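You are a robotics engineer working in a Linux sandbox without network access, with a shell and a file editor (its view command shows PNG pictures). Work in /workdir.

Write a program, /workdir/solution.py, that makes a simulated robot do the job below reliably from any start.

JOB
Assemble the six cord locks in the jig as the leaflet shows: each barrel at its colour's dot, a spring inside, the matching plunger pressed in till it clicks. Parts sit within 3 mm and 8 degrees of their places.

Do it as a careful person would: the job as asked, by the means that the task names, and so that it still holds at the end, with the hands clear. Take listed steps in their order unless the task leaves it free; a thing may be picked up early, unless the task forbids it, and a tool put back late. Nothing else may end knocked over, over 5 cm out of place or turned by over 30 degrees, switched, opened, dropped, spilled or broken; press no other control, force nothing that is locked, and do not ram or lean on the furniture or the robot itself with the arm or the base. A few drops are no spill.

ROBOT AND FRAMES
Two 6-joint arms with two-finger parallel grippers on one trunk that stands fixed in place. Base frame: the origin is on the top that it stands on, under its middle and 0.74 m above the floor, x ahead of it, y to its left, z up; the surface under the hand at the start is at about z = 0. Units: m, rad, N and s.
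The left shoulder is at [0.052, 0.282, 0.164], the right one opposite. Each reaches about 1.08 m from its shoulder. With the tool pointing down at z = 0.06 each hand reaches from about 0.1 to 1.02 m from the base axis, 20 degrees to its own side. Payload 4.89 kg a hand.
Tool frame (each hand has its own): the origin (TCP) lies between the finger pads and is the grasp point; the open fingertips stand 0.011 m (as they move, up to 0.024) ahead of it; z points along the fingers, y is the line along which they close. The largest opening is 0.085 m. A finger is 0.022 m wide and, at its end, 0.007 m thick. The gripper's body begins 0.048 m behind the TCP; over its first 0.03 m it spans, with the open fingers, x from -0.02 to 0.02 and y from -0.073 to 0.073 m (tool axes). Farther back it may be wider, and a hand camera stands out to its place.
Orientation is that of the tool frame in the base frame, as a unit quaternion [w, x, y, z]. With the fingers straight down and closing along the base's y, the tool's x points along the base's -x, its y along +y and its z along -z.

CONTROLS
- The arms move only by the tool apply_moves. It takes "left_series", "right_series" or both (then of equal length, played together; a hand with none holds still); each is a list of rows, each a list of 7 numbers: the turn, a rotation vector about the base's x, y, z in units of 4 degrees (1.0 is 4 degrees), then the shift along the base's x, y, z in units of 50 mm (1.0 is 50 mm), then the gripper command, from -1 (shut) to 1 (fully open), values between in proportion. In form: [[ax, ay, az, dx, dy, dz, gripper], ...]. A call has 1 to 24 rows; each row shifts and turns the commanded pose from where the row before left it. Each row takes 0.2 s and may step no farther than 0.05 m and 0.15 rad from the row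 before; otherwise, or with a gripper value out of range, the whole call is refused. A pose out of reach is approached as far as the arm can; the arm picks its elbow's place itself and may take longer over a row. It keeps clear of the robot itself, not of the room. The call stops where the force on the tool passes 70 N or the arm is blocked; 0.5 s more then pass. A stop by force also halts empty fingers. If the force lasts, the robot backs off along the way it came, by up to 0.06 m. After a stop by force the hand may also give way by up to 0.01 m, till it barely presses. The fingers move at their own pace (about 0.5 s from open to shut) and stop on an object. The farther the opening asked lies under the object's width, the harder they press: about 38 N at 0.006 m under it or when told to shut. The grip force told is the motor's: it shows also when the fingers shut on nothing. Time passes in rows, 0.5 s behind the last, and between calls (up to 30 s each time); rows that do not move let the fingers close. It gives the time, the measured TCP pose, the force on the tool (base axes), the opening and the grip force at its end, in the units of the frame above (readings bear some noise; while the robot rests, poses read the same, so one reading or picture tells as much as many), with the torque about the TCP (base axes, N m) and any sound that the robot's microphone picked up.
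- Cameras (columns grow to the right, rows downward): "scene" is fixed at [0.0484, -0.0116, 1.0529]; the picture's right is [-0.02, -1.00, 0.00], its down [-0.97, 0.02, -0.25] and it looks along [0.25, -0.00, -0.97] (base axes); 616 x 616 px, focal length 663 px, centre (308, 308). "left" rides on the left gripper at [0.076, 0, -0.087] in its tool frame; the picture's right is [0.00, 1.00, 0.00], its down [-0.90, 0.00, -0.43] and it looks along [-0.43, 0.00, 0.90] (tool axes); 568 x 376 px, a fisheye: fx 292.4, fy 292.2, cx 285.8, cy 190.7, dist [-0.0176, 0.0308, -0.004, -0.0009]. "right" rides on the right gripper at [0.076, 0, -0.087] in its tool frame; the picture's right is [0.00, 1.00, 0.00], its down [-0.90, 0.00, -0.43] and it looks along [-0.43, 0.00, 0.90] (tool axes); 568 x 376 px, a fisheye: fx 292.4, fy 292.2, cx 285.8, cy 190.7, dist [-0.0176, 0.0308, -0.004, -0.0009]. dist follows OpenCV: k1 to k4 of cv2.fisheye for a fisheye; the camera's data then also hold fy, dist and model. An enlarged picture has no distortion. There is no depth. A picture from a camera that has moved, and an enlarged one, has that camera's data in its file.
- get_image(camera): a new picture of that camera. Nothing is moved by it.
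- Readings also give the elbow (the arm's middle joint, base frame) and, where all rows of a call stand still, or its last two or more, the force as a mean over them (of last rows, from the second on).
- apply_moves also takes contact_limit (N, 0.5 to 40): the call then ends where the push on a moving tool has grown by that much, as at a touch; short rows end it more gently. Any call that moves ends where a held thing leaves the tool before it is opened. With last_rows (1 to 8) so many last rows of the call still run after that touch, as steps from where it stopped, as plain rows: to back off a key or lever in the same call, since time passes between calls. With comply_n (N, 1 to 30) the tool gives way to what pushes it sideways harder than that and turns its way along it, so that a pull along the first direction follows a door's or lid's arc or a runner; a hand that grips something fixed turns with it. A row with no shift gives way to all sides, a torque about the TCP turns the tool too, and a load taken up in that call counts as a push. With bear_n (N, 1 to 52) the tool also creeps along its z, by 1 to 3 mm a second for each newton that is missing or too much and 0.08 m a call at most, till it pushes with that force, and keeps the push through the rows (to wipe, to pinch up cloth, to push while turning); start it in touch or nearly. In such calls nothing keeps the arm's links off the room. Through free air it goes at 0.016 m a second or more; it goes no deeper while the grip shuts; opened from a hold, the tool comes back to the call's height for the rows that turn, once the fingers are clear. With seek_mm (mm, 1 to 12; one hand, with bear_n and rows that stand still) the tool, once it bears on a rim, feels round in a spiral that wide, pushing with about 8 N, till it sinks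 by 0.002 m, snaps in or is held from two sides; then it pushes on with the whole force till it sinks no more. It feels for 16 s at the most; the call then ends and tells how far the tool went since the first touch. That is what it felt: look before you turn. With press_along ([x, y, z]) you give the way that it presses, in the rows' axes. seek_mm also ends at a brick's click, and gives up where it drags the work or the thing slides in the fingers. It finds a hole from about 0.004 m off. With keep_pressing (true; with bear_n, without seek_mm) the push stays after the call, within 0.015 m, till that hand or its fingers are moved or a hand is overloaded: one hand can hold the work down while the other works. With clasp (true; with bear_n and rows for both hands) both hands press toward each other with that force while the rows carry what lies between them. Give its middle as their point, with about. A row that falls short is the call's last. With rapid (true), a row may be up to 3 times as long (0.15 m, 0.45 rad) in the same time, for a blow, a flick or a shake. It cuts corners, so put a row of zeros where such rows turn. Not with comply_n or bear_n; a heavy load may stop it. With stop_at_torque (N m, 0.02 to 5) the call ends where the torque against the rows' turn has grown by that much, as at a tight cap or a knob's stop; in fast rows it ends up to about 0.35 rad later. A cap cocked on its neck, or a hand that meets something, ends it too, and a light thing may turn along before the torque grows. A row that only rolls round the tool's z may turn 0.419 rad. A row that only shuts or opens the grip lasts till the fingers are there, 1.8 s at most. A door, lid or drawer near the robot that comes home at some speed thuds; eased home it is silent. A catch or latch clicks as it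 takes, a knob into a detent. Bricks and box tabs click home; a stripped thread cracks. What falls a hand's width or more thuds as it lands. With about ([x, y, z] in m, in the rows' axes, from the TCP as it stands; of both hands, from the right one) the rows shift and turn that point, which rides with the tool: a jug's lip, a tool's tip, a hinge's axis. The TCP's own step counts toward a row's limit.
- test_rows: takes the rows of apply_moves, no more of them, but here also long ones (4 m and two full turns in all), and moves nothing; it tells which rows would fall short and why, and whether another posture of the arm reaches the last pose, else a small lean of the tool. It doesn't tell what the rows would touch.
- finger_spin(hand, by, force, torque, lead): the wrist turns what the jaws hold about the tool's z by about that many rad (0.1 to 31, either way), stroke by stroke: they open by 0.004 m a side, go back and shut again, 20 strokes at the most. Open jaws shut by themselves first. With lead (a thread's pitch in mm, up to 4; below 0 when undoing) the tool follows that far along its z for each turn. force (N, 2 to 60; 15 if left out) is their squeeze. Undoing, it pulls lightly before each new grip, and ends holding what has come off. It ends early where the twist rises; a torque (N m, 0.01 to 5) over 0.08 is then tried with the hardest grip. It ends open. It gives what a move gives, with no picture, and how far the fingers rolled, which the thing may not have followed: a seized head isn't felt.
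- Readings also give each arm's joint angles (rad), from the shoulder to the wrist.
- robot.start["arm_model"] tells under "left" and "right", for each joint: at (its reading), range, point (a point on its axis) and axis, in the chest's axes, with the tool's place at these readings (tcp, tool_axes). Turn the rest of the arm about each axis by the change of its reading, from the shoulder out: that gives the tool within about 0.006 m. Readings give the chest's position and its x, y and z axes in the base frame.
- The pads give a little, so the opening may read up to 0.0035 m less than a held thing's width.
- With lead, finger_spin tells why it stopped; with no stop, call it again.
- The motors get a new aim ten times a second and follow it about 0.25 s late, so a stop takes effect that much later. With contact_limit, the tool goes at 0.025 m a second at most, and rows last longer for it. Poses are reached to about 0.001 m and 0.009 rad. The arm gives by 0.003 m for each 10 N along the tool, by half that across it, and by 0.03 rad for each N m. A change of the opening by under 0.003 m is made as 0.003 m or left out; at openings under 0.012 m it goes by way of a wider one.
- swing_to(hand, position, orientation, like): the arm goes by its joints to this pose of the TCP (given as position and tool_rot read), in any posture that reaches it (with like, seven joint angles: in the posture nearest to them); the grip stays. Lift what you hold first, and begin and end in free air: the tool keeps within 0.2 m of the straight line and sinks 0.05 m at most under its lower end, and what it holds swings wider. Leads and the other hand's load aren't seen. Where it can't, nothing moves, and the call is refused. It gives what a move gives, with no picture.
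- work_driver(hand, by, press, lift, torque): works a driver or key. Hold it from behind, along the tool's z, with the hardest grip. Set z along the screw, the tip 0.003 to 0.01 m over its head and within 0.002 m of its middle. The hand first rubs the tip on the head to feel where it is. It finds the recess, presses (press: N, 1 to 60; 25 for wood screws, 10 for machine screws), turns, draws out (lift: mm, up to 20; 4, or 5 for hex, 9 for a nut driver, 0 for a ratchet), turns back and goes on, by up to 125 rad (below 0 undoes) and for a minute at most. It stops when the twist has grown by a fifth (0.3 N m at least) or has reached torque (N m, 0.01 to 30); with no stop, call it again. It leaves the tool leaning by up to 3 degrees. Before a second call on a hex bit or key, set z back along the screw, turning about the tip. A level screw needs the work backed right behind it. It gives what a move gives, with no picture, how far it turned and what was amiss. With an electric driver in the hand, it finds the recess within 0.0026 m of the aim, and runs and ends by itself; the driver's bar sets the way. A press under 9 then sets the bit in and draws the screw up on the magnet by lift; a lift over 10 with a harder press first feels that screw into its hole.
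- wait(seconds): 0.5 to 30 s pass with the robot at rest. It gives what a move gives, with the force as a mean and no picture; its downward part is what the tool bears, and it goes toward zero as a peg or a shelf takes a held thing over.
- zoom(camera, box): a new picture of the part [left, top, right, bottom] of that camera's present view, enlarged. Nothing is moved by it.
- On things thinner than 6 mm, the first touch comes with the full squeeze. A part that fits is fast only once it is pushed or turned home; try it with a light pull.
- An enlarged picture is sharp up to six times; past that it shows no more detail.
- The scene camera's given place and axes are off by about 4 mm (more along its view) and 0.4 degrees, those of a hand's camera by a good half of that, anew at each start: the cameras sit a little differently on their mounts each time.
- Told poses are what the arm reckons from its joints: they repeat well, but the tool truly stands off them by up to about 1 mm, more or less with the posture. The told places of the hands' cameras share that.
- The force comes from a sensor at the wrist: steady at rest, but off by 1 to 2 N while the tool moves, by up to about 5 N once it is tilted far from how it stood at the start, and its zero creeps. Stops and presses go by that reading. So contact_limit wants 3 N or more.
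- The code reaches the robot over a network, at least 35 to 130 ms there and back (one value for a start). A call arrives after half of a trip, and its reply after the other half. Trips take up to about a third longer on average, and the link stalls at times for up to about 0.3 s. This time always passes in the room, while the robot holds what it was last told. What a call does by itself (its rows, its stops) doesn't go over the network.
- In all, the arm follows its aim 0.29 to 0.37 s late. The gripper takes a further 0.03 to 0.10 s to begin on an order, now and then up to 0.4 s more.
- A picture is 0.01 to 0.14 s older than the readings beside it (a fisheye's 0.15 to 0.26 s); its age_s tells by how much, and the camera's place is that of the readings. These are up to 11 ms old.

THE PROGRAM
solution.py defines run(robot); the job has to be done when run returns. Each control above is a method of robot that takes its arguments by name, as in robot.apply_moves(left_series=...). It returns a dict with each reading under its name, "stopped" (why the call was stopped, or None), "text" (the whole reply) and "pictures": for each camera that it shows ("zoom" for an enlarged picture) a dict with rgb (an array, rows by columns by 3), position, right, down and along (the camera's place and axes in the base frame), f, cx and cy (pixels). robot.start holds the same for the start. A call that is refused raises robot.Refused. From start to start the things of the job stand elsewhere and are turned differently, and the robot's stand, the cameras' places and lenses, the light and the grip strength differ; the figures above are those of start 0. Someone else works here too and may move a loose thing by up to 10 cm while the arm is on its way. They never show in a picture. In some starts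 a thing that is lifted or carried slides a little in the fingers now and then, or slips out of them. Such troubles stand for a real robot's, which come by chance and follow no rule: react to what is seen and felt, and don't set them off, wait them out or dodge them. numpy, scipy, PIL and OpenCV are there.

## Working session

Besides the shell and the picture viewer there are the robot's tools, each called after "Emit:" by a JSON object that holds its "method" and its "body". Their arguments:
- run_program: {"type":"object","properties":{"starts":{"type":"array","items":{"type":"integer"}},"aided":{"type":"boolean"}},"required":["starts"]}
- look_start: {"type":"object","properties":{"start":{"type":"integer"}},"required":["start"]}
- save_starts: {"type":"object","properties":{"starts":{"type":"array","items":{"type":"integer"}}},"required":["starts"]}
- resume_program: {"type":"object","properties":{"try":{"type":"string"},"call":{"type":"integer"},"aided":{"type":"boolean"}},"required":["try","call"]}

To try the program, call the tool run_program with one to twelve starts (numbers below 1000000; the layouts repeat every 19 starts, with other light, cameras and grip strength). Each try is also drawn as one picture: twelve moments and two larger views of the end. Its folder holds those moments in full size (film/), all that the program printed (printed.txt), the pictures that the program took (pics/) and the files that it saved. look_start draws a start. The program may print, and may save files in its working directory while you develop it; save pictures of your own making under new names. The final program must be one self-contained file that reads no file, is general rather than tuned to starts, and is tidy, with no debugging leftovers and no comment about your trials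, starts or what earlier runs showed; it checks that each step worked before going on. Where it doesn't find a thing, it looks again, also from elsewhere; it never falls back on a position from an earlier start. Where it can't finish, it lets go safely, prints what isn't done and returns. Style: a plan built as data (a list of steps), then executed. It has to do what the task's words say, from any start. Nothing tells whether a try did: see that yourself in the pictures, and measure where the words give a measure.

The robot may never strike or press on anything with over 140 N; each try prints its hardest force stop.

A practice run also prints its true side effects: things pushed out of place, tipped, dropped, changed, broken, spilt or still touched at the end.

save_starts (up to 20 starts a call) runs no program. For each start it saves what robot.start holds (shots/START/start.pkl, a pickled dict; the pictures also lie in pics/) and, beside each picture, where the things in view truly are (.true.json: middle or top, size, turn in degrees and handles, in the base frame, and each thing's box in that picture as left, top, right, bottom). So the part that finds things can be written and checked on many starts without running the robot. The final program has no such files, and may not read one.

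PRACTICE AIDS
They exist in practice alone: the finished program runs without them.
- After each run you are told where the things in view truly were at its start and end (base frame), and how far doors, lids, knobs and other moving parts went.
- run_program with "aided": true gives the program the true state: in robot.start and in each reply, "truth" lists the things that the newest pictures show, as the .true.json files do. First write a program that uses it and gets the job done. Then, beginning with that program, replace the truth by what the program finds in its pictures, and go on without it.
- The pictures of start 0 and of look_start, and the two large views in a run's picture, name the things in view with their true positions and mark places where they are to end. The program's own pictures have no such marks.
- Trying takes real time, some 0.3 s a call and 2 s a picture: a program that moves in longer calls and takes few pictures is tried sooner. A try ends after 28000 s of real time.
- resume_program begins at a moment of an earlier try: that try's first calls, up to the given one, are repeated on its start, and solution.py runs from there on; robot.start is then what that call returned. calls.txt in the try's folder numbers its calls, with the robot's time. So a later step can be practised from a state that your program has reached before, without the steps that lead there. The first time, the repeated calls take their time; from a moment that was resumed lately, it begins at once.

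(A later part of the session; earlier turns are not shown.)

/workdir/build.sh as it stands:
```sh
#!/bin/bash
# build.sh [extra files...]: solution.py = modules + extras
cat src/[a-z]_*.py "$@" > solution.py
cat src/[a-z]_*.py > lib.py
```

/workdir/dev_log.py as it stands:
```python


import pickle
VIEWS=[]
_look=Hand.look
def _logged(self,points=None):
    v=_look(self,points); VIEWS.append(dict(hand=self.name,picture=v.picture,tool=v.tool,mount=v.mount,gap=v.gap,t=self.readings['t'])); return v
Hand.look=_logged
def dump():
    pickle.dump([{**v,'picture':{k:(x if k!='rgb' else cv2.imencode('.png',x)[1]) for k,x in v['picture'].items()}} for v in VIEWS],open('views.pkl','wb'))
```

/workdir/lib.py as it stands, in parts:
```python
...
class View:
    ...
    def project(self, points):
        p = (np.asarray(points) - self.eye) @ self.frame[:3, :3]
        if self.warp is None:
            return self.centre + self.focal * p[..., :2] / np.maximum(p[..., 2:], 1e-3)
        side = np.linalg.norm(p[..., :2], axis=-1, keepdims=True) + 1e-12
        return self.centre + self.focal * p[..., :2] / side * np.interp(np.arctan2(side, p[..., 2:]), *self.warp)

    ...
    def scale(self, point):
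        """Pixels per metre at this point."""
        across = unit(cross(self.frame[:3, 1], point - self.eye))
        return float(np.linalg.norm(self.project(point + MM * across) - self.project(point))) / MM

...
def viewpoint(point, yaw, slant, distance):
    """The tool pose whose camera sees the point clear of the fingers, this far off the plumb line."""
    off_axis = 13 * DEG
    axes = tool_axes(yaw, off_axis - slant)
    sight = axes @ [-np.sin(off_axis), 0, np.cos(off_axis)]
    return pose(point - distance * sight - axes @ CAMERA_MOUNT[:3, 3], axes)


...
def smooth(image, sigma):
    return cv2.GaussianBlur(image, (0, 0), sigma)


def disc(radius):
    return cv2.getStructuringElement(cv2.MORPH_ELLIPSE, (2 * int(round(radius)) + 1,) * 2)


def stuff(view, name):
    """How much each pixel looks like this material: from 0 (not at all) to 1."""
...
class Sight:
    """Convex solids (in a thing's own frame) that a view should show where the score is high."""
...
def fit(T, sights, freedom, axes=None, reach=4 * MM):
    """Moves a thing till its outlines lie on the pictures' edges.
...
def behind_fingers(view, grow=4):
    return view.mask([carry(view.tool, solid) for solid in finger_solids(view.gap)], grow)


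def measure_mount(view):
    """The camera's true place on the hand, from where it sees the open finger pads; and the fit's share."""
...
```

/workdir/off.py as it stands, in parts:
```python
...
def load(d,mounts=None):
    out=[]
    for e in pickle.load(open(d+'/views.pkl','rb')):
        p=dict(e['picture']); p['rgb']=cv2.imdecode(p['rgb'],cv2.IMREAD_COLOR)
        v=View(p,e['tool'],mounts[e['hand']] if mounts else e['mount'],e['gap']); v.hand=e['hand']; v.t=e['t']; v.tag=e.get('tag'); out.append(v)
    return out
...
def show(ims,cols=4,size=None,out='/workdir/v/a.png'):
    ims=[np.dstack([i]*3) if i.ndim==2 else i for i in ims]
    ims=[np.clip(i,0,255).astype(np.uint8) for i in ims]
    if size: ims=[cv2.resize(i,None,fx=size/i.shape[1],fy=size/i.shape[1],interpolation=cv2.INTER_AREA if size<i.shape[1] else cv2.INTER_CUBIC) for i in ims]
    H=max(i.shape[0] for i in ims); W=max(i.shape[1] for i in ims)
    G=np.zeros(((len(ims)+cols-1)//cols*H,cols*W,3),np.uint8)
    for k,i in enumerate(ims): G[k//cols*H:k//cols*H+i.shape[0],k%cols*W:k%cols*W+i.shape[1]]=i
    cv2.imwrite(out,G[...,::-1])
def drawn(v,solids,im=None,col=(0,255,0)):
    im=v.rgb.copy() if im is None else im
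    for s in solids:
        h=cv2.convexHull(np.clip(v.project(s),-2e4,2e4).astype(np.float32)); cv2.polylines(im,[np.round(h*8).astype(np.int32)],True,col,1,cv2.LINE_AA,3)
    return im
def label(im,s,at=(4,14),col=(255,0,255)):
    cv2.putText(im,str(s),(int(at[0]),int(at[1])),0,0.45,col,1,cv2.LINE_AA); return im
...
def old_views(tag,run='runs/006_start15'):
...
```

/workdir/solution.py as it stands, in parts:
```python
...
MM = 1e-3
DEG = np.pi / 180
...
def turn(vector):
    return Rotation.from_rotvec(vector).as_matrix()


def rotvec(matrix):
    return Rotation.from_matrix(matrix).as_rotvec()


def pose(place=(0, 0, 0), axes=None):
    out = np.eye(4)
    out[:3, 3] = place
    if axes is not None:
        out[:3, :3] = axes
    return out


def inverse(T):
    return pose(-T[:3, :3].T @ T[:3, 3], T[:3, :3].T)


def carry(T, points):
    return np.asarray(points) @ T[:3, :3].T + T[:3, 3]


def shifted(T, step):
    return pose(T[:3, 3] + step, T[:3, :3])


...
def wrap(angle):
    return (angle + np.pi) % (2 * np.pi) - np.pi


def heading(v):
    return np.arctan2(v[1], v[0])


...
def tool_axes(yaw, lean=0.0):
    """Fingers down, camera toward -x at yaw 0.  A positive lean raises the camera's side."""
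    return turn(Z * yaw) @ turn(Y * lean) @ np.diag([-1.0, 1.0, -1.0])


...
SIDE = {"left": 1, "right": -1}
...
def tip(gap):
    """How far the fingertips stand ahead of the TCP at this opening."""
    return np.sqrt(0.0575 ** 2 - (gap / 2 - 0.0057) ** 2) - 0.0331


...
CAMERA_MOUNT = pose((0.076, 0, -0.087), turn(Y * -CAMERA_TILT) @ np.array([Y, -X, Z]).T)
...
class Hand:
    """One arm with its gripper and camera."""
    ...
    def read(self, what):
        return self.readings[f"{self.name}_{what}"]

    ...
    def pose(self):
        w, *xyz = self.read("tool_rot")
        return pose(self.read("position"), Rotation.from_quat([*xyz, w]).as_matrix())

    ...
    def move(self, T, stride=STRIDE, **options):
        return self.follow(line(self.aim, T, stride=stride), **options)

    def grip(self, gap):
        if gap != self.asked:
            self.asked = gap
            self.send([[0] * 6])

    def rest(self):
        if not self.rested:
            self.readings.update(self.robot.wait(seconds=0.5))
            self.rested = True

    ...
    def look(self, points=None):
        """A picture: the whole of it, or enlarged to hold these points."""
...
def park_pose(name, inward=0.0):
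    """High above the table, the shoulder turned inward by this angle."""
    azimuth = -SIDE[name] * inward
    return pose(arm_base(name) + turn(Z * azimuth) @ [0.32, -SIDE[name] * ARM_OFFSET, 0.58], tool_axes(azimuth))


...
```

View /workdir/v/a.png

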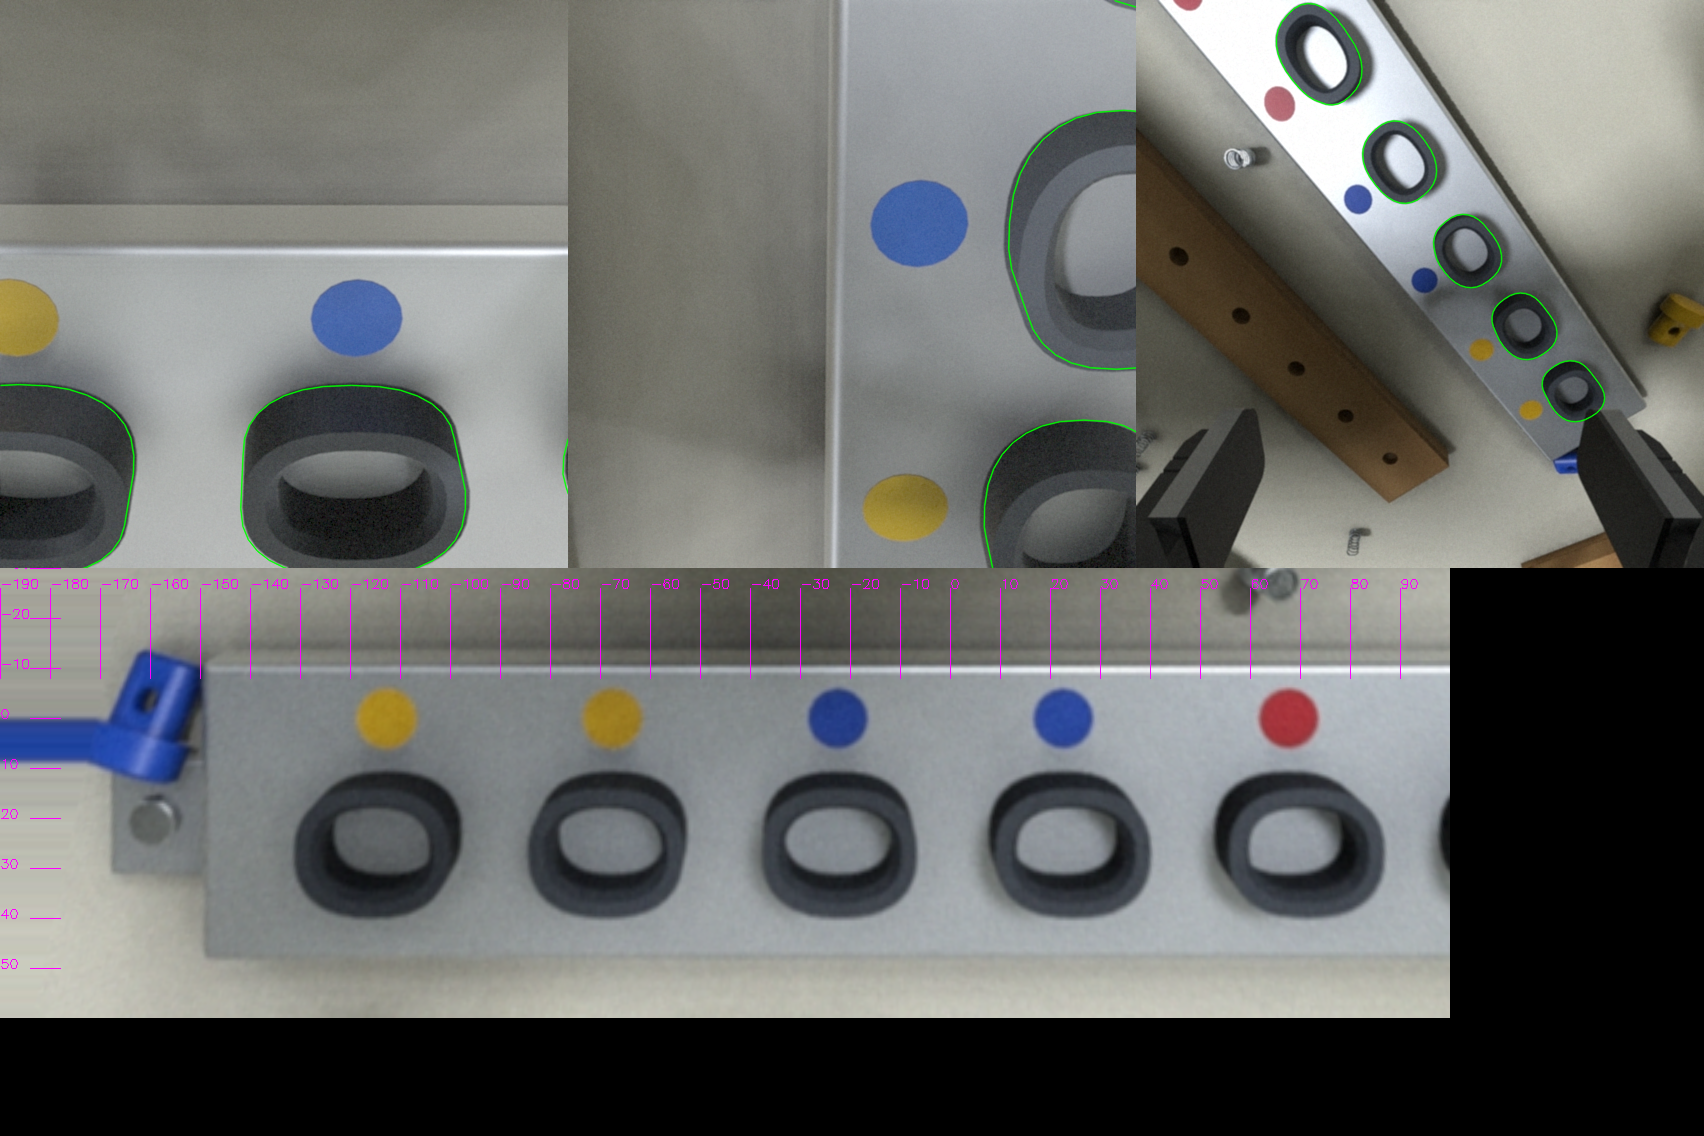

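```bash
cd /workdir
cat > exp_base.py <<'E'


def oval(a,b,z,n=2.5,k=32):
    t=np.linspace(0,2*np.pi,k,endpoint=False); c,s=np.cos(t),np.sin(t)
    return np.c_[a*np.sign(c)*abs(c)**(2/n),b*np.sign(s)*abs(s)**(2/n),np.full(k,z)]*MM
BAR=[np.vstack([oval(10,7.5,13.4),oval(10,7.5,-13.2)])]
PLU=[np.vstack([oval(9.3,6.8,11.5),oval(10,7.5,10.8),oval(10,7.5,3.5)]),np.vstack([oval(7.25,4.7,3.5),oval(7.25,4.7,-10.2),oval(6,3.5,-11.5)])]
np.set_printoptions(precision=2,suppress=True,linewidth=160)
def cube(p,h): return np.array(p)+h*np.array([[x,y,z] for x in(-1,1) for y in(-1,1) for z in(-1,1)])
def setup(robot):
    rd=dict(robot.start); H={n:Hand(robot,n,rd) for n in SIDE}
    for h in H.values():
        h.mount,sh=measure_mount(h.look(carry(h.pose,[[0,0.06,0.012],[0,-0.06,0.012]]))); print('mount',(h.mount-CAMERA_MOUNT)[:3,3]*1000,sh)
    for h in H.values(): h.move(shifted(h.pose,[0,0,0.1]))
    for n in ('left','right'): H[n].move(park_pose(n))
    return H
def at(p,yaw,gap,lean=0):
    A=tool_axes(yaw,lean); return pose(np.array(p)-A[:,2]*tip(gap),A)
def st(h,tag,r=None):
    h.rest()
    print(tag,'t',round(h.readings['t'],1),'pos',h.pose[:3,3]*1000,'F',np.array(h.read('force')),'T',np.array(h.read('torque')),'gap',h.gap,h.read('finger_force'),(r or {}).get('stopped'),[l for l in (r or {}).get('text','').split('\n') if 'ound' in l or 'lick' in l])
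DOTS=['yellow','yellow','blue','blue','red','red']
def jigfit(v,J):
    S=[Sight(v,[oval(6,6,12,2)+[0,(k-2.5)*0.045,0]],stuff(v,c),behind_fingers(v)) for k,c in enumerate(DOTS)]
    T,sh=fit(J,S,[5*MM,5*MM,0,0,0,0.01]); print('jig',T[:3,3]*1000,heading(T[:3,0])/DEG,sh); return T
def seat(J,k): return carry(J,[0.023,(k-2.5)*0.045,0.012])
E
cat > exp1.py <<'E'
def run(robot):
    H=setup(robot); h=H['left']
    J=pose((0.322,0.070,0),turn(Z*-0.3*DEG))
    T=[t for t in robot.start['truth'] if 'barrel' in t['name']] if isinstance(robot.start['truth'],list) else robot.start['truth']
    print(T)
    used=set()
    for k,colour in enumerate(DOTS):
        i=[i for i,t in enumerate(T) if colour in t['name'] and i not in used][0]; used.add(i); t=T[i]
        P=pose(t['centre'],turn(Z*t['yaw']*DEG)); flat=k%2==0
        y0=t['yaw']*DEG+(0 if flat else np.pi/2)
        yaw=min((wrap(y0),wrap(y0+np.pi)),key=lambda a:abs(wrap(a+0.3)))
        w=0.015 if flat else 0.02
        h.grip(w+0.012); h.move(at(P[:3,3]+Z*0.09,yaw,w)); h.move(at(P[:3,3]+Z*0.04,yaw,w))
        v=h.look(cube(P[:3,3],0.02)); P2,sh=fit(P,[Sight(v,BAR,stuff(v,colour),behind_fingers(v))],[4*MM,4*MM,0,0,0,0.2])
        print(k,colour,'fit',(P2-P)[:3,3]*1000,rotvec(P2[:3,:3]@P[:3,:3].T)/DEG,sh)
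        yaw+=rotvec(P2[:3,:3]@P[:3,:3].T)[2]
        G=at(P2[:3,3]+Z*0.0025,yaw,w); h.move(shifted(G,Z*0.015)); r=h.move(G,contact_limit=8); st(h,'down',r)
        h.grip(w-0.004); st(h,'grip'); held=inverse(h.pose)@P2
        h.move(shifted(G,Z*0.06)); v=h.look(cube(carry(h.pose,held[:3,3]),0.02))
        Q,sh=fit(h.pose@held,[Sight(v,BAR,stuff(v,colour))],[3*MM,1*MM,3*MM,0.02,0.1,0.1],h.pose[:3,:3]); D=inverse(v.tool)@Q
        print('held',(D-held)[:3,3]*1000,rotvec(D[:3,:3]@held[:3,:3].T)/DEG,sh)
        yaw2=-np.pi/2 if flat else 0
        s=seat(J,k); h.move(at(s+Z*0.08,yaw2,w)); G=at(s+Z*0.016,yaw2,w)
        h.move(shifted(G,Z*0.035)); v=h.look(cube(s,0.05)); J=jigfit(v,J); s=seat(J,k); G=at(s+Z*0.016,yaw2,w)
        for off in ([(0,0)],[(0,0)],[(1.5,0),(0,0)],[(0,1.5),(0,0)],[(3,0),(2.2,0),(0,0)],[(0,3),(0,2.2),(0,0)])[k]:
            o=np.r_[off,0]*MM
            h.move(shifted(G,Z*0.014+o)); st(h,'above'); r=h.move(shifted(G,o-Z*0.003),contact_limit=8); st(h,f'in {off} goal {G[:3,3]*1000}',r)
            if k==0: print(r['text'])
            if off!=(0,0): h.move(shifted(h.pose,Z*0.015))
        h.grip(w+0.008); st(h,'open'); h.move(shifted(h.aim,Z*0.04)); h.look(cube(s+Z*0.01,0.03)); h.move(shifted(h.aim,Z*0.04))
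    h.move(park_pose('left'))
    dump()
E
./build.sh dev_log.py exp_base.py exp1.py
```

```text
(no output)
```

Emit:
{"method": "run_program", "body": {"starts": [15], "aided": true}}

```text
start 15: the program ran to its end; ended at 225 s after 199 calls; force stops 0; side effects: none; picture: runs/011_start15/film.png
truly, at the start (base frame, m): red barrel middle [0.396, 0.375, 0.018], turned -87.0 degrees; small spring middle [0.156, 0.174, 0.008], turned 178.0 degrees; red barrel middle [0.355, 0.424, 0.018], turned -109.0 degrees; small spring middle [0.136, 0.009, 0.008], turned -89.0 degrees; blue barrel middle [0.348, 0.334, 0.018], turned -92.0 degrees; small spring middle [0.294, 0.135, 0.008], turned -37.0 degrees; blue barrel middle [0.4, 0.42, 0.018], turned -75.0 degrees; small spring middle [0.14, 0.071, 0.008], turned 54.0 degrees; yellow barrel middle [0.351, 0.379, 0.018], turned -101.0 degrees; small spring middle [0.18, -0.061, 0.008], turned -161.0 degrees; yellow barrel middle [0.393, 0.33, 0.018], turned -84.0 degrees; small spring middle [0.114, 0.061, 0.008], turned 16.0 degrees; red plunger middle [0.259, -0.231, 0.017], turned -98.0 degrees; red plunger middle [0.518, -0.207, 0.007], turned -112.0 degrees; blue plunger middle [0.322, -0.092, 0.008], turned 76.0 degrees; blue plunger middle [0.454, -0.214, 0.007], turned 164.0 degrees
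truly, at the end (base frame, m): red barrel middle [0.345, 0.138, 0.026], turned -90.0 degrees; red barrel middle [0.345, 0.183, 0.026], turned -90.0 degrees; blue barrel middle [0.345, 0.048, 0.026], turned -89.0 degrees; small spring middle [0.294, 0.135, 0.008], turned -37.0 degrees; blue barrel middle [0.345, 0.092, 0.026], turned -91.0 degrees; yellow barrel middle [0.345, -0.043, 0.026], turned -91.0 degrees; small spring middle [0.18, -0.061, 0.008], turned -161.0 degrees; yellow barrel middle [0.345, 0.003, 0.026], turned -91.0 degrees; red plunger middle [0.259, -0.231, 0.017], turned -98.0 degrees; red plunger middle [0.518, -0.207, 0.007], turned -112.0 degrees; blue plunger middle [0.322, -0.092, 0.008], turned 76.0 degrees; blue plunger middle [0.454, -0.214, 0.007], turned 164.0 degrees; yellow plunger middle [0.253, -0.275, 0.017], turned -98.0 degrees; yellow plunger middle [0.403, -0.047, 0.007], turned 120.0 degrees
7 pos [346.2 137.4  66.7] F [0.  0.1 0.1] T [-0.01  0.    0.01] gap 0.0147 20.3 None []
in (2.2, 0) goal [344.28 137.37  52.37] t 170.2 pos [345.9 137.1  58.6] F [0.3 0.  0.2] T [0.02 0.02 0.  ] gap 0.0147 20.2 stopped in row 1 (left hand): the force on the tool changed by as much as was asked; the commanded pose now lies on the row's line, as far along as the tool got []
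above t 173.2 pos [344.5 137.8  67.2] F [0.6 0.  0.4] T [0.02 0.08 0.02] gap 0.0147 20.4 None []
in (0, 0) goal [344.28 137.37  52.37] t 176.0 pos [344.3 137.7  50.8] F [-0.1  0.1  0.4] T [ 0.01 -0.02  0.01] gap 0.0147 20.6 stopped in row 1 (left hand): the force on the tool changed by as much as was asked; the commanded pose now lies on the row's line, as far along as the tool got []
open t 178.3 pos [344.4 137.7  50.7] F [-0.2 -0.1 -0.2] T [ 0.03 -0.04  0.01] gap 0.0231 0.0 None []
5 red fit [-0.11 -0.74 -0.  ] [-0.   -0.    0.44] 1.0
down t 191.1 pos [355.4 422.7  45.4] F [ 0.1 -0.3  0.3] T [0.06 0.02 0.  ] gap 0.0319 0.0 None []
grip t 193.4 pos [355.4 422.7  45.4] F [ 0.1 -0.4  0.2] T [0.08 0.   0.01] gap 0.0199 20.2 None []
held [-1.61 -0.58  2.15] [ 0.27  0.04 -0.16] 0.9083333333333333
jig [321.76  69.81   0.  ] 0.09054265963196646 1.0
above t 202.4 pos [344.6 185.2  66.2] F [ 0.7  0.1 -0.3] T [ 0.01  0.09 -0.01] gap 0.0199 20.0 None []
in (0, 3) goal [344.58 182.35  52.24] t 204.7 pos [345.1 185.2  63.1] F [0.5 0.  0. ] T [0.02 0.07 0.  ] gap 0.0199 20.5 stopped in row 1 (left hand): the force on the tool changed by as much as was asked; the commanded pose now lies on the row's line, as far along as the tool got []
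above t 207.7 pos [344.4 184.4  66.2] F [0.7 0.1 0.2] T [-0.02  0.08  0.01] gap 0.0199 20.6 None []
in (0, 2.2) goal [344.58 182.35  52.24] t 210.2 pos [344.8 184.   60.5] F [ 2.  -3.8  1.5] T [-0.16  0.01 -0.03] gap 0.0199 20.2 stopped in row 1 (left hand): the force on the tool changed by as much as was asked; the commanded pose now lies on the row's line, as far along as the tool got []
above t 213.2 pos [344.3 183.1  65.9] F [ 0.3  0.3 -0.1] T [-0.03  0.04  0.  ] gap 0.0199 20.3 None []
in (0, 0) goal [344.58 182.35  52.24] t 215.9 pos [344.8 182.5  52. ] F [0.2 0.1 0.3] T [ 0.    0.03 -0.01] gap 0.0199 20.3 stopped in row 1 (left hand): the force on the tool changed by as much as was asked; the commanded pose now lies on the row's line, as far along as the tool got []
open t 218.3 pos [344.9 182.5  52. ] F [ 0.5 -0.3 -0.1] T [0.05 0.06 0.01] gap 0.0279 0.0 None []
```

```bash
cd /workdir && sed 's/stopped in row.*got/STOP/' runs/011_start15/printed.txt | cut -c1-190 | sed -n '1,2p;4,85p'
```

```text
mount [0.62 1.8  1.68] 0.8805970149253731
mount [-4.01 -2.26  4.89] 0.8833333333333333
0 yellow fit [ 0.19 -0.34 -0.  ] [-0.    0.    1.28] 0.8166666666666667
down t 18.5 pos [351.6 379.2  45.6] F [0.3 0.4 0.1] T [-0.04  0.03 -0.01] gap 0.0273 0.0 None []
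grip t 20.7 pos [351.6 379.2  45.6] F [0.2 0.1 0.6] T [-0.01  0.02 -0.01] gap 0.0147 20.0 None []
held [-2.03  0.25  2.45] [-0.15  0.35  1.13] 0.8916666666666667
jig [321.13  69.82  -0.  ] 0.04117474344767153 1.0
above t 30.7 pos [344.6 -41.9  66.3] F [-0.6 -0.2  0.5] T [ 0.04 -0.08  0.  ] gap 0.0147 20.1 None []
in (0, 0) goal [344.21 -42.66  52.37] t 33.4 pos [344.8 -42.   53.6] F [-0.1  0.7 -0.1] T [-0.02 -0.02  0.03] gap 0.0147 20.3 STOP []
t: 32.3
left_position: [0.3448, -0.042, 0.0535]
left_tool_rot: [0.001, 0.708, 0.706, -0.001]
left_force: [0.2, 0.8, 0.6]
left_torque: [-0.03, -0.02, 0.03]
left_finger_gap: 0.0147
left_finger_force: 20.2
left_joint angles: [0.768, 0.337, 0.0, 1.993, 2.334, 1.569, -0.808]
left_elbow: [0.1561, 0.3171, 0.5651]
right_position: [0.3792, -0.2861, 0.5795]
right_tool_rot: [0.0, 0.0, 1.0, 0.0]
right_force: [0.3, 0.1, -0.3]
right_torque: [-0.01, 0.05, 0.02]
right_finger_gap: 0.0853
right_finger_force: 0.0
right_joint angles: [0.0, -0.211, 0.0, 1.117, 0.906, 1.571, 0.0]
right_elbow: [-0.029, -0.4129, 0.5799]
left joints allow a turn about the tool's z of: [2.269, -3.84]
chest position: [0.0, 0.0, 0.164]
chest axes: [[1.0, 0.0, 0.0], [0.0, 1.0, 0.0], [0.0, 0.0, 1.0]]
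STOP
open t 35.7 pos [344.8 -42.   53.6] F [0.1 0.1 0.4] T [-0.01 -0.01  0.03] gap 0.0231 0.0 None []
1 yellow fit [-0.84 -0.14 -0.  ] [ 0.   -0.    1.81] 0.8583333333333333
down t 49.3 pos [391.6 330.1  45.3] F [ 0.9 -0.2  0.2] T [0.03 0.11 0.01] gap 0.0319 0.0 None []
grip t 51.6 pos [391.6 330.1  45.3] F [0.5 0.1 0. ] T [-0.05  0.05  0.01] gap 0.0199 20.4 None []
held [-1.8   0.18  2.75] [0.24 1.18 1.33] 0.9
jig [321.61  69.98   0.  ] 0.0833175285509981 1.0
above t 60.8 pos [344.7   3.   66.9] F [-0.1  0.   0.2] T [-0.01 -0.03  0.03] gap 0.0199 20.5 None []
in (0, 0) goal [344.71   2.51  52.24] t 63.5 pos [344.5   2.9  53.7] F [-0.6 -0.2  0.3] T [ 0.06 -0.1   0.  ] gap 0.0199 19.6 STOP []
open t 65.8 pos [344.6   2.9  53.7] F [-0.2 -0.3  0.6] T [ 0.06 -0.05  0.01] gap 0.0279 0.0 None []
2 blue fit [-0.63 -0.46 -0.  ] [-0.    0.    0.56] 0.9916666666666667
down t 79.3 pos [347.8 332.8  45. ] F [ 0.3  0.4 -0.1] T [-0.03  0.03  0.02] gap 0.0279 0.0 None []
grip t 81.6 pos [347.8 332.8  45. ] F [0.2 0.2 0.1] T [-0.03  0.01  0.01] gap 0.0147 19.5 None []
held [-1.01  0.4   1.47] [ 0.55 -0.75  1.28] 0.9166666666666666
jig [321.07  70.18   0.  ] 0.04538019533425043 1.0
above t 90.8 pos [345.7  46.9  66.2] F [0.1 0.1 0.2] T [-0.03 -0.02  0.02] gap 0.0147 20.0 None []
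in (1.5, 0) goal [344.09  47.7   52.37] t 93.5 pos [345.1  47.   52.8] F [-2.5  0.6  2.3] T [0.02 0.09 0.03] gap 0.0147 20.8 STOP []
above t 96.4 pos [345.3  48.1  66.7] F [-0.3  0.3  0. ] T [-0.02 -0.05  0.01] gap 0.0151 20.5 None []
in (0, 0) goal [344.09  47.7   52.37] t 99.2 pos [345.   47.4  52.7] F [-0.7 -0.2  0.3] T [-0.02 -0.03  0.01] gap 0.0147 20.2 STOP []
open t 101.5 pos [345.   47.4  52.6] F [-0.3 -0.1  0.6] T [ 0.01 -0.05  0.  ] gap 0.0231 0.1 None []
3 blue fit [-0.29 -0.62 -0.  ] [-0.   -0.    0.71] 1.0
down t 115.5 pos [399.8 419.2  45.1] F [ 0.2 -0.1  0. ] T [0.04 0.01 0.01] gap 0.0319 0.0 None []
grip t 118.0 pos [399.8 419.2  45.2] F [-0.1 -0.2  0.4] T [ 0.06 -0.05  0.01] gap 0.0199 20.2 None []
held [-1.98 -0.45  2.96] [0.54 1.24 0.42] 0.9083333333333333
jig [321.62  69.68   0.  ] 0.08656020748601596 1.0
above t 127.4 pos [344.1  93.4  67. ] F [ 0.  -0.1  0.1] T [ 0.03 -0.03 -0.01] gap 0.0199 20.3 None []
in (0, 1.5) goal [344.59  92.21  52.24] t 130.2 pos [344.7  93.2  53.2] F [-0.1 -0.2  0.5] T [-0.04 -0.02  0.02] gap 0.0199 19.5 STOP []
above t 133.2 pos [344.7  92.8  65.8] F [0.3 0.2 0.1] T [-0.03  0.04 -0.01] gap 0.0199 20.5 None []
in (0, 0) goal [344.59  92.21  52.24] t 136.0 pos [344.5  92.5  53.3] F [-0.2  0.2  0.6] T [-0.03 -0.04 -0.02] gap 0.0199 20.1 STOP []
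open t 138.3 pos [344.5  92.5  53.3] F [-0.1  0.   0.7] T [ 0.01 -0.03 -0.02] gap 0.0279 0.1 None []
4 red fit [-0.27 -0.33 -0.  ] [-0.   -0.    0.44] 0.9583333333333334
down t 151.4 pos [395.6 374.9  44.5] F [ 0.3 -0.1  0.2] T [0.04 0.02 0.  ] gap 0.0279 0.0 None []
grip t 153.6 pos [395.6 374.9  44.5] F [ 0.2 -0.2  0.5] T [0.06 0.   0.01] gap 0.0147 20.2 None []
held [-2.48 -0.14  3.54] [-0.05  2.17  0.3 ] 0.85
jig [321.35  69.85   0.  ] 0.06231820009954906 1.0
above t 162.4 pos [347.8 138.3  66. ] F [ 0.3 -0.2 -0.1] T [0.03 0.03 0.02] gap 0.0147 20.4 None []
in (3, 0) goal [344.28 137.37  52.37] t 164.8 pos [347.7 138.2  62.3] F [0.2 0.3 0.3] T [-0.02  0.01  0.02] gap 0.0147 19.9 STOP []
above t 167.7 pos [346.2 137.4  66.7] F [0.  0.1 0.1] T [-0.01  0.    0.01] gap 0.0147 20.3 None []
in (2.2, 0) goal [344.28 137.37  52.37] t 170.2 pos [345.9 137.1  58.6] F [0.3 0.  0.2] T [0.02 0.02 0.  ] gap 0.0147 20.2 STOP []
above t 173.2 pos [344.5 137.8  67.2] F [0.6 0.  0.4] T [0.02 0.08 0.02] gap 0.0147 20.4 None []
in (0, 0) goal [344.28 137.37  52.37] t 176.0 pos [344.3 137.7  50.8] F [-0.1  0.1  0.4] T [ 0.01 -0.02  0.01] gap 0.0147 20.6 STOP []
open t 178.3 pos [344.4 137.7  50.7] F [-0.2 -0.1 -0.2] T [ 0.03 -0.04  0.01] gap 0.0231 0.0 None []
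5 red fit [-0.11 -0.74 -0.  ] [-0.   -0.    0.44] 1.0
down t 191.1 pos [355.4 422.7  45.4] F [ 0.1 -0.3  0.3] T [0.06 0.02 0.  ] gap 0.0319 0.0 None []
grip t 193.4 pos [355.4 422.7  45.4] F [ 0.1 -0.4  0.2] T [0.08 0.   0.01] gap 0.0199 20.2 None []
held [-1.61 -0.58  2.15] [ 0.27  0.04 -0.16] 0.9083333333333333
jig [321.76  69.81   0.  ] 0.09054265963196646 1.0
above t 202.4 pos [344.6 185.2  66.2] F [ 0.7  0.1 -0.3] T [ 0.01  0.09 -0.01] gap 0.0199 20.0 None []
in (0, 3) goal [344.58 182.35  52.24] t 204.7 pos [345.1 185.2  63.1] F [0.5 0.  0. ] T [0.02 0.07 0.  ] gap 0.0199 20.5 STOP []
above t 207.7 pos [344.4 184.4  66.2] F [0.7 0.1 0.2] T [-0.02  0.08  0.01] gap 0.0199 20.6 None []
in (0, 2.2) goal [344.58 182.35  52.24] t 210.2 pos [344.8 184.   60.5] F [ 2.  -3.8  1.5] T [-0.16  0.01 -0.03] gap 0.0199 20.2 STOP []
above t 213.2 pos [344.3 183.1  65.9] F [ 0.3  0.3 -0.1] T [-0.03  0.04  0.  ] gap 0.0199 20.3 None []
in (0, 0) goal [344.58 182.35  52.24] t 215.9 pos [344.8 182.5  52. ] F [0.2 0.1 0.3] T [ 0.    0.03 -0.01] gap 0.0199 20.3 STOP []
open t 218.3 pos [344.9 182.5  52. ] F [ 0.5 -0.3 -0.1] T [0.05 0.06 0.01] gap 0.0279 0.0 None []
```

```bash
cd /workdir
cat > t1.py <<'E'
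exec(open('off.py').read()); exec(open('exp_base.py').read())
def wire(view,point):
    mm=MM*view.scale(point)
    g=np.log(view.rgb.astype(np.float32).sum(-1)+60)
    fine=smooth(g,max(0.7,0.12*mm)); e=abs(fine-smooth(g,max(1.4,0.3*mm)))
    e=smooth(e,max(0.7,0.12*mm))
    s=np.clip((e-2*np.median(e))/0.015,0,1)
    return e,cv2.morphologyEx(s,cv2.MORPH_CLOSE,disc(1.5*mm))
ims=[]
SP=[np.vstack([oval(4,4,8,2),oval(4,4,-8,2)])]
for v in old_views('spring'):
    p=min(([0.136,0.009,0.008],[0.18,-0.061,0.008],[0.294,0.135,0.008],[0.14,0.071,0.008]),key=lambda p:np.linalg.norm(v.project(np.array(p))-284)); p=np.array(p)
    e,s=wire(v,p); T,sh=fit(pose(p),[Sight(v,SP,s)],[4*MM,4*MM,0,0,0,0]); print(p*1000,T[:3,3]*1000,sh,MM*v.scale(p))
    ims+=[drawn(v,[carry(T,SP[0])]),e*4000,s*255]
show([i[140:430,140:430] for i in ims],3,400)
E
python3 t1.py
```

```text
[180. -61.   8.] [179.89 -60.68   8.  ] 0.5833333333333334 11.322033444512238
[180. -61.   8.] [180.27 -60.76   8.  ] 0.6916666666666667 11.218316753399979
[180. -61.   8.] [180.04 -61.14   8.  ] 0.7166666666666667 11.179970059283214
```

View /workdir/v/a.png

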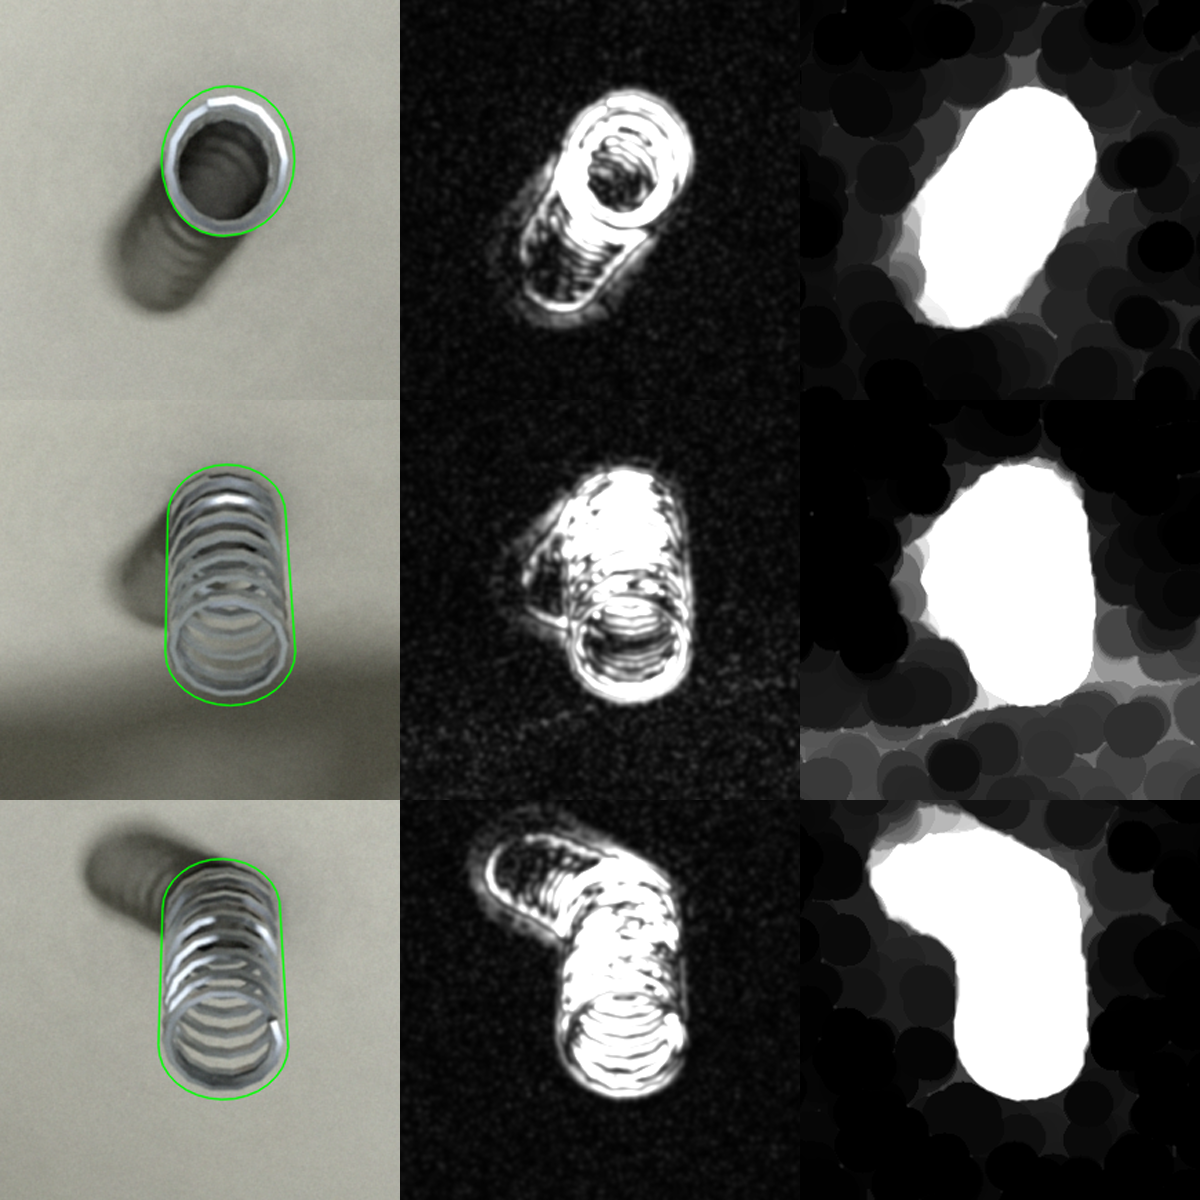

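```bash
cd /workdir && cat >> exp_base.py <<'E'
def wire(view,point):
    mm=MM*view.scale(point)
    g=np.log(view.rgb.astype(np.float32).sum(-1)+60)
    fine=smooth(g,max(0.7,0.12*mm)); e=abs(fine-smooth(g,max(1.4,0.3*mm)))
    e=smooth(e,max(0.7,0.12*mm))
    s=np.clip((e-2*np.median(e)-0.01)/0.02,0,1)
    return cv2.morphologyEx(s,cv2.MORPH_CLOSE,disc(1.5*mm))
SP=[np.vstack([oval(4,4,8,2),oval(4,4,-8,2)])]
def resume(robot,mounts):
    rd=dict(robot.start); robot.start.setdefault('pictures',{})
    for n in SIDE: robot.start['pictures'][n]=robot.get_image(camera=n)['pictures'][n]
    H={n:Hand(robot,n,rd) for n in SIDE}
    for n,m in mounts.items(): H[n].mount=shifted(CAMERA_MOUNT,np.array(m)*MM)
    return H
E
cat > exp2.py <<'E'
def run(robot):
    H=resume(robot,dict(left=(0.62,1.8,1.68),right=(-4.01,-2.26,4.89))); h=H['right']
    J=pose((0.3217,0.070,0),turn(Z*-0.1*DEG))
    S=[(0.18,-0.061),(0.136,0.009),(0.14,0.071),(0.114,0.061),(0.156,0.174),(0.294,0.135)]
    for k,p in enumerate(S):
        P=pose((*p,0.008)); yaw=[np.pi/2,np.pi/2,np.pi/2,np.pi/2+0.4,np.pi/2,0][k]; w=0.008
        h.grip(w+0.012); h.move(at(P[:3,3]+Z*0.11,yaw,w)); h.move(at(P[:3,3]+Z*0.04,yaw,w))
        v=h.look(cube(P[:3,3],0.015)); P2,sh=fit(P,[Sight(v,SP,wire(v,P[:3,3]),behind_fingers(v))],[4*MM,4*MM,0,0,0,0])
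        print(k,'fit',(P2-P)[:3,3]*1000,sh)
        G=at(P2[:3,3]+Z*0.003,yaw,w); h.move(shifted(G,Z*0.015)); r=h.move(G,contact_limit=8); st(h,'down',r)
        h.grip(w-0.003); st(h,'grip'); held=inverse(h.pose)@P2
        h.move(shifted(G,Z*0.08)); v=h.look(cube(carry(h.pose,held[:3,3]),0.015))
        yaw2=[0,np.pi/2][k%2]
        s=seat(J,k); h.move(at(s+Z*0.09,yaw2,w)); G=at(s+Z*0.028,yaw2,w)
        h.move(shifted(G,Z*0.03)); v=h.look(cube(s,0.05)); J=jigfit(v,J); s=seat(J,k); G=at(s+Z*0.028,yaw2,w)
        B=pose(s+Z*0.0135,turn(Z*np.pi/2)); v=h.look(cube(s+Z*0.03,0.025))
        o=np.r_[[(0,0),(0,0),(1,0),(0,1.5),(0,3),(1.5,0)][k],0]*MM
        h.move(shifted(G,Z*0.014+o)); r=h.move(shifted(G,o),contact_limit=5); st(h,f'in {o*1000} goal {G[:3,3]*1000}',r)
        h.grip(w+0.008); st(h,'open'); h.move(shifted(h.aim,Z*0.04))
        h.move(viewpoint(s+Z*0.02,yaw2,0,0.17)); h.look(cube(s+Z*0.02,0.012))
    h.move(shifted(h.aim,Z*0.04))
    dump()
E
./build.sh dev_log.py exp_base.py exp2.py
```

```text
(no output)
```

Emit:
{"method": "resume_program", "body": {"try": "011_start15", "call": 199}}

```text
start 15: the program ran to its end; ended at 403 s after 166 calls; force stops 0; side effects: none; picture: runs/012_start15/film.png
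truly, at the start (base frame, m): red barrel middle [0.396, 0.375, 0.018], turned -87.0 degrees; small spring middle [0.156, 0.174, 0.008], turned 178.0 degrees; red barrel middle [0.355, 0.424, 0.018], turned -109.0 degrees; small spring middle [0.136, 0.009, 0.008], turned -89.0 degrees; blue barrel middle [0.348, 0.334, 0.018], turned -92.0 degrees; small spring middle [0.294, 0.135, 0.008], turned -37.0 degrees; blue barrel middle [0.4, 0.42, 0.018], turned -75.0 degrees; small spring middle [0.14, 0.071, 0.008], turned 54.0 degrees; yellow barrel middle [0.351, 0.379, 0.018], turned -101.0 degrees; small spring middle [0.18, -0.061, 0.008], turned -161.0 degrees; yellow barrel middle [0.393, 0.33, 0.018], turned -84.0 degrees; small spring middle [0.114, 0.061, 0.008], turned 16.0 degrees; red plunger middle [0.259, -0.231, 0.017], turned -98.0 degrees; red plunger middle [0.518, -0.207, 0.007], turned -112.0 degrees; blue plunger middle [0.322, -0.092, 0.008], turned 76.0 degrees; blue plunger middle [0.454, -0.214, 0.007], turned 164.0 degrees
truly, at the end (base frame, m): red barrel middle [0.345, 0.138, 0.026], turned -90.0 degrees; small spring middle [0.345, 0.137, 0.022], turned 91.0 degrees; red barrel middle [0.345, 0.183, 0.026], turned -90.0 degrees; small spring middle [0.345, 0.003, 0.022], turned -92.0 degrees; blue barrel middle [0.345, 0.048, 0.026], turned -89.0 degrees; small spring middle [0.345, 0.183, 0.022], turned 32.0 degrees; blue barrel middle [0.345, 0.092, 0.026], turned -91.0 degrees; small spring middle [0.274, 0.012, 0.004], turned 27.0 degrees; yellow barrel middle [0.345, -0.043, 0.026], turned -91.0 degrees; yellow barrel middle [0.345, 0.003, 0.026], turned -91.0 degrees; small spring middle [0.346, 0.093, 0.022], turned 5.0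 degrees; red plunger middle [0.259, -0.231, 0.017], turned -98.0 degrees; red plunger middle [0.518, -0.207, 0.007], turned -112.0 degrees; blue plunger middle [0.322, -0.092, 0.008], turned 76.0 degrees; blue plunger middle [0.454, -0.214, 0.007], turned 164.0 degrees; yellow plunger middle [0.253, -0.275, 0.017], turned -98.0 degrees
 [-0.3 -0.3  2.8] T [ 0.   -0.04  0.02] gap 0.0076 36.0 None []
jig [322.55  70.58  -0.  ] -0.26890628136671474 0.7
in [0. 0. 0.] goal [345.23   2.97  64.37] t 279.4 pos [345.4   3.3  64.3] F [-0.3  0.3  0.2] T [-0.05 -0.04  0.02] gap 0.0076 36.0 None []
open t 281.6 pos [345.4   3.3  64.3] F [-0.1  0.3  0.1] T [-0.04 -0.02  0.01] gap 0.016 0.1 None []
2 fit [-0.15 -0.32 -0.  ] 0.9083333333333333
down t 294.5 pos [139.9  70.9  35.5] F [-0.1  0.6  0.1] T [-0.08 -0.03  0.  ] gap 0.0199 0.0 None []
grip t 297.0 pos [139.8  70.9  35.6] F [-0.3  0.4  0. ] T [-0.05 -0.04  0.01] gap 0.0076 36.1 None []
jig [322.57  70.01  -0.  ] -0.18679098179817039 1.0
in [1. 0. 0.] goal [345.5   47.43  64.37] t 309.7 pos [346.3  47.3  64.4] F [-0.1  0.1 -0.2] T [ 0.   -0.02  0.02] gap 0.0061 0.1 None []
open t 312.0 pos [346.4  47.3  64.4] F [-0.2  0.1 -0.1] T [-0.02 -0.04  0.02] gap 0.016 0.2 None []
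3 fit [-0.16  0.35 -0.  ] 0.825
down t 326.4 pos [113.4  61.7  35.3] F [-0.1  0.2  0.3] T [-0.03 -0.01  0.02] gap 0.0199 0.0 None []
grip t 328.8 pos [113.5  61.7  35.3] F [-0.3  0.2  0.2] T [-0.04 -0.05  0.01] gap 0.0076 33.7 None []
jig [321.95  70.3   -0.  ] -0.22302235924844394 1.0
in [0.  1.5 0. ] goal [345.04  92.71  64.37] t 339.3 pos [344.5  94.   63.9] F [-0.3  0.   0.4] T [-0.01 -0.05  0.01] gap 0.0076 33.6 None []
open t 341.6 pos [344.5  94.   63.8] F [-0.3 -0.1  0.5] T [ 0.   -0.06  0.02] gap 0.016 0.1 None []
4 fit [-0.37  0.16 -0.  ] 0.8
down t 354.0 pos [155.1 174.5  34.9] F [-0.4 -0.1  0. ] T [ 0.   -0.05  0.02] gap 0.0199 0.0 None []
grip t 356.4 pos [155.1 174.5  34.9] F [-0.3 -0.1 -0.1] T [ 0.   -0.04  0.02] gap 0.0076 35.9 None []
jig [322.21  69.88  -0.  ] -0.16875436409489025 1.0
in [0. 3. 0.] goal [345.41 137.31  64.37] t 367.9 pos [344.5 141.   63.8] F [-0.1  0.   0.4] T [-0.01 -0.02  0.02] gap 0.0076 35.3 None []
open t 370.2 pos [344.6 141.   63.8] F [0.  0.1 0.1] T [-0.02 -0.02  0.02] gap 0.016 0.1 None []
5 fit [ 0.6  -0.37 -0.  ] 0.7416666666666667
down t 381.9 pos [293.8 135.4  34.9] F [-0.1  0.   0.2] T [-0.01 -0.01  0.02] gap 0.0199 0.1 None []
grip t 384.4 pos [293.8 135.4  34.9] F [-0.1  0.1  0.2] T [-0.02 -0.01  0.01] gap 0.0076 36.8 None []
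jig [321.5   70.45  -0.  ] -0.17985379054207423 0.9333333333333333
in [1.5 0.  0. ] goal [344.85 182.88  64.37] t 395.8 pos [345.3 184.2  63.8] F [-0.1  0.1  0. ] T [-0.02 -0.03  0.03] gap 0.0076 35.4 None []
open t 398.1 pos [345.3 184.1  63.7] F [-0.2  0.   0.1] T [ 0.   -0.03  0.03] gap 0.016 0.2 None []
```

```bash
cd /workdir && grep -n "text\|slip\|left the" runs/012_start15/printed.txt | head; head -12 runs/012_start15/printed.txt | cut -c1-200; sed -n '250,275p' runs/012_start15/calls.txt | cut -c1-220; python3 - <<'E'
exec(open('off.py').read())
V=load('runs/012_start15')
show([label(v.rgb.copy(),i) for i,v in enumerate(V) if i%5!=2],8,230)
E
```

```text
0 fit [0.22 0.21 0.  ] 0.7416666666666667
down t 236.2 pos [180.2 -60.6  35.9] F [-0.3  0.   0.3] T [-0.01 -0.05  0.01] gap 0.0199 0.0 None []
grip t 238.7 pos [180.2 -60.6  35.9] F [-0.4  0.2  0.3] T [-0.03 -0.05  0.01] gap 0.0076 33.8 None []
jig [322.86  69.95  -0.  ] -0.1811688783909459 1.0
in [0. 0. 0.] goal [345.51 -42.62  64.37] t 250.2 pos [346.  -42.9  64.6] F [ 0.  -0.2 -0.1] T [ 0.01 -0.01  0.01] gap 0.0076 33.9 None []
open t 252.5 pos [346.  -42.9  64.6] F [0.  0.1 0.1] T [-0.03 -0.01  0.02] gap 0.0164 0.1 None []
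1 fit [ 0.69 -0.43  0.  ] 0.8333333333333334
down t 266.5 pos [137.    8.3  36.3] F [-0.2  0.   0. ] T [-0.01 -0.02  0.02] gap 0.0204 0.0 None []
grip t 269.0 pos [137.    8.4  36.3] F [-0.3 -0.3  2.8] T [ 0.   -0.04  0.02] gap 0.0076 36.0 None []
jig [322.55  70.58  -0.  ] -0.26890628136671474 0.7
in [0. 0. 0.] goal [345.23   2.97  64.37] t 279.4 pos [345.4   3.3  64.3] F [-0.3  0.3  0.2] T [-0.05 -0.04  0.02] gap 0.0076 36.0 None []
open t 281.6 pos [345.4   3.3  64.3] F [-0.1  0.3  0.1] T [-0.04 -0.02  0.01] gap 0.016 0.1 None []
250 280.5 s apply_moves
251 281.6 s wait
252 282.7 s apply_moves
253 283.9 s apply_moves
254 285.0 s wait
255 285.1 s zoom
256 286.7 s apply_moves
257 288.6 s apply_moves
258 289.8 s apply_moves
259 290.9 s wait
260 291.1 s zoom
261 292.1 s apply_moves
262 293.4 s apply_moves
263 294.5 s wait
264 295.8 s apply_moves
265 297.0 s wait
266 298.3 s apply_moves
267 299.4 s wait
268 299.6 s zoom
269 302.3 s apply_moves
270 303.5 s wait
271 304.8 s apply_moves
272 306.0 s wait
273 306.1 s zoom
274 306.3 s zoom
275 307.3 s apply_moves
```

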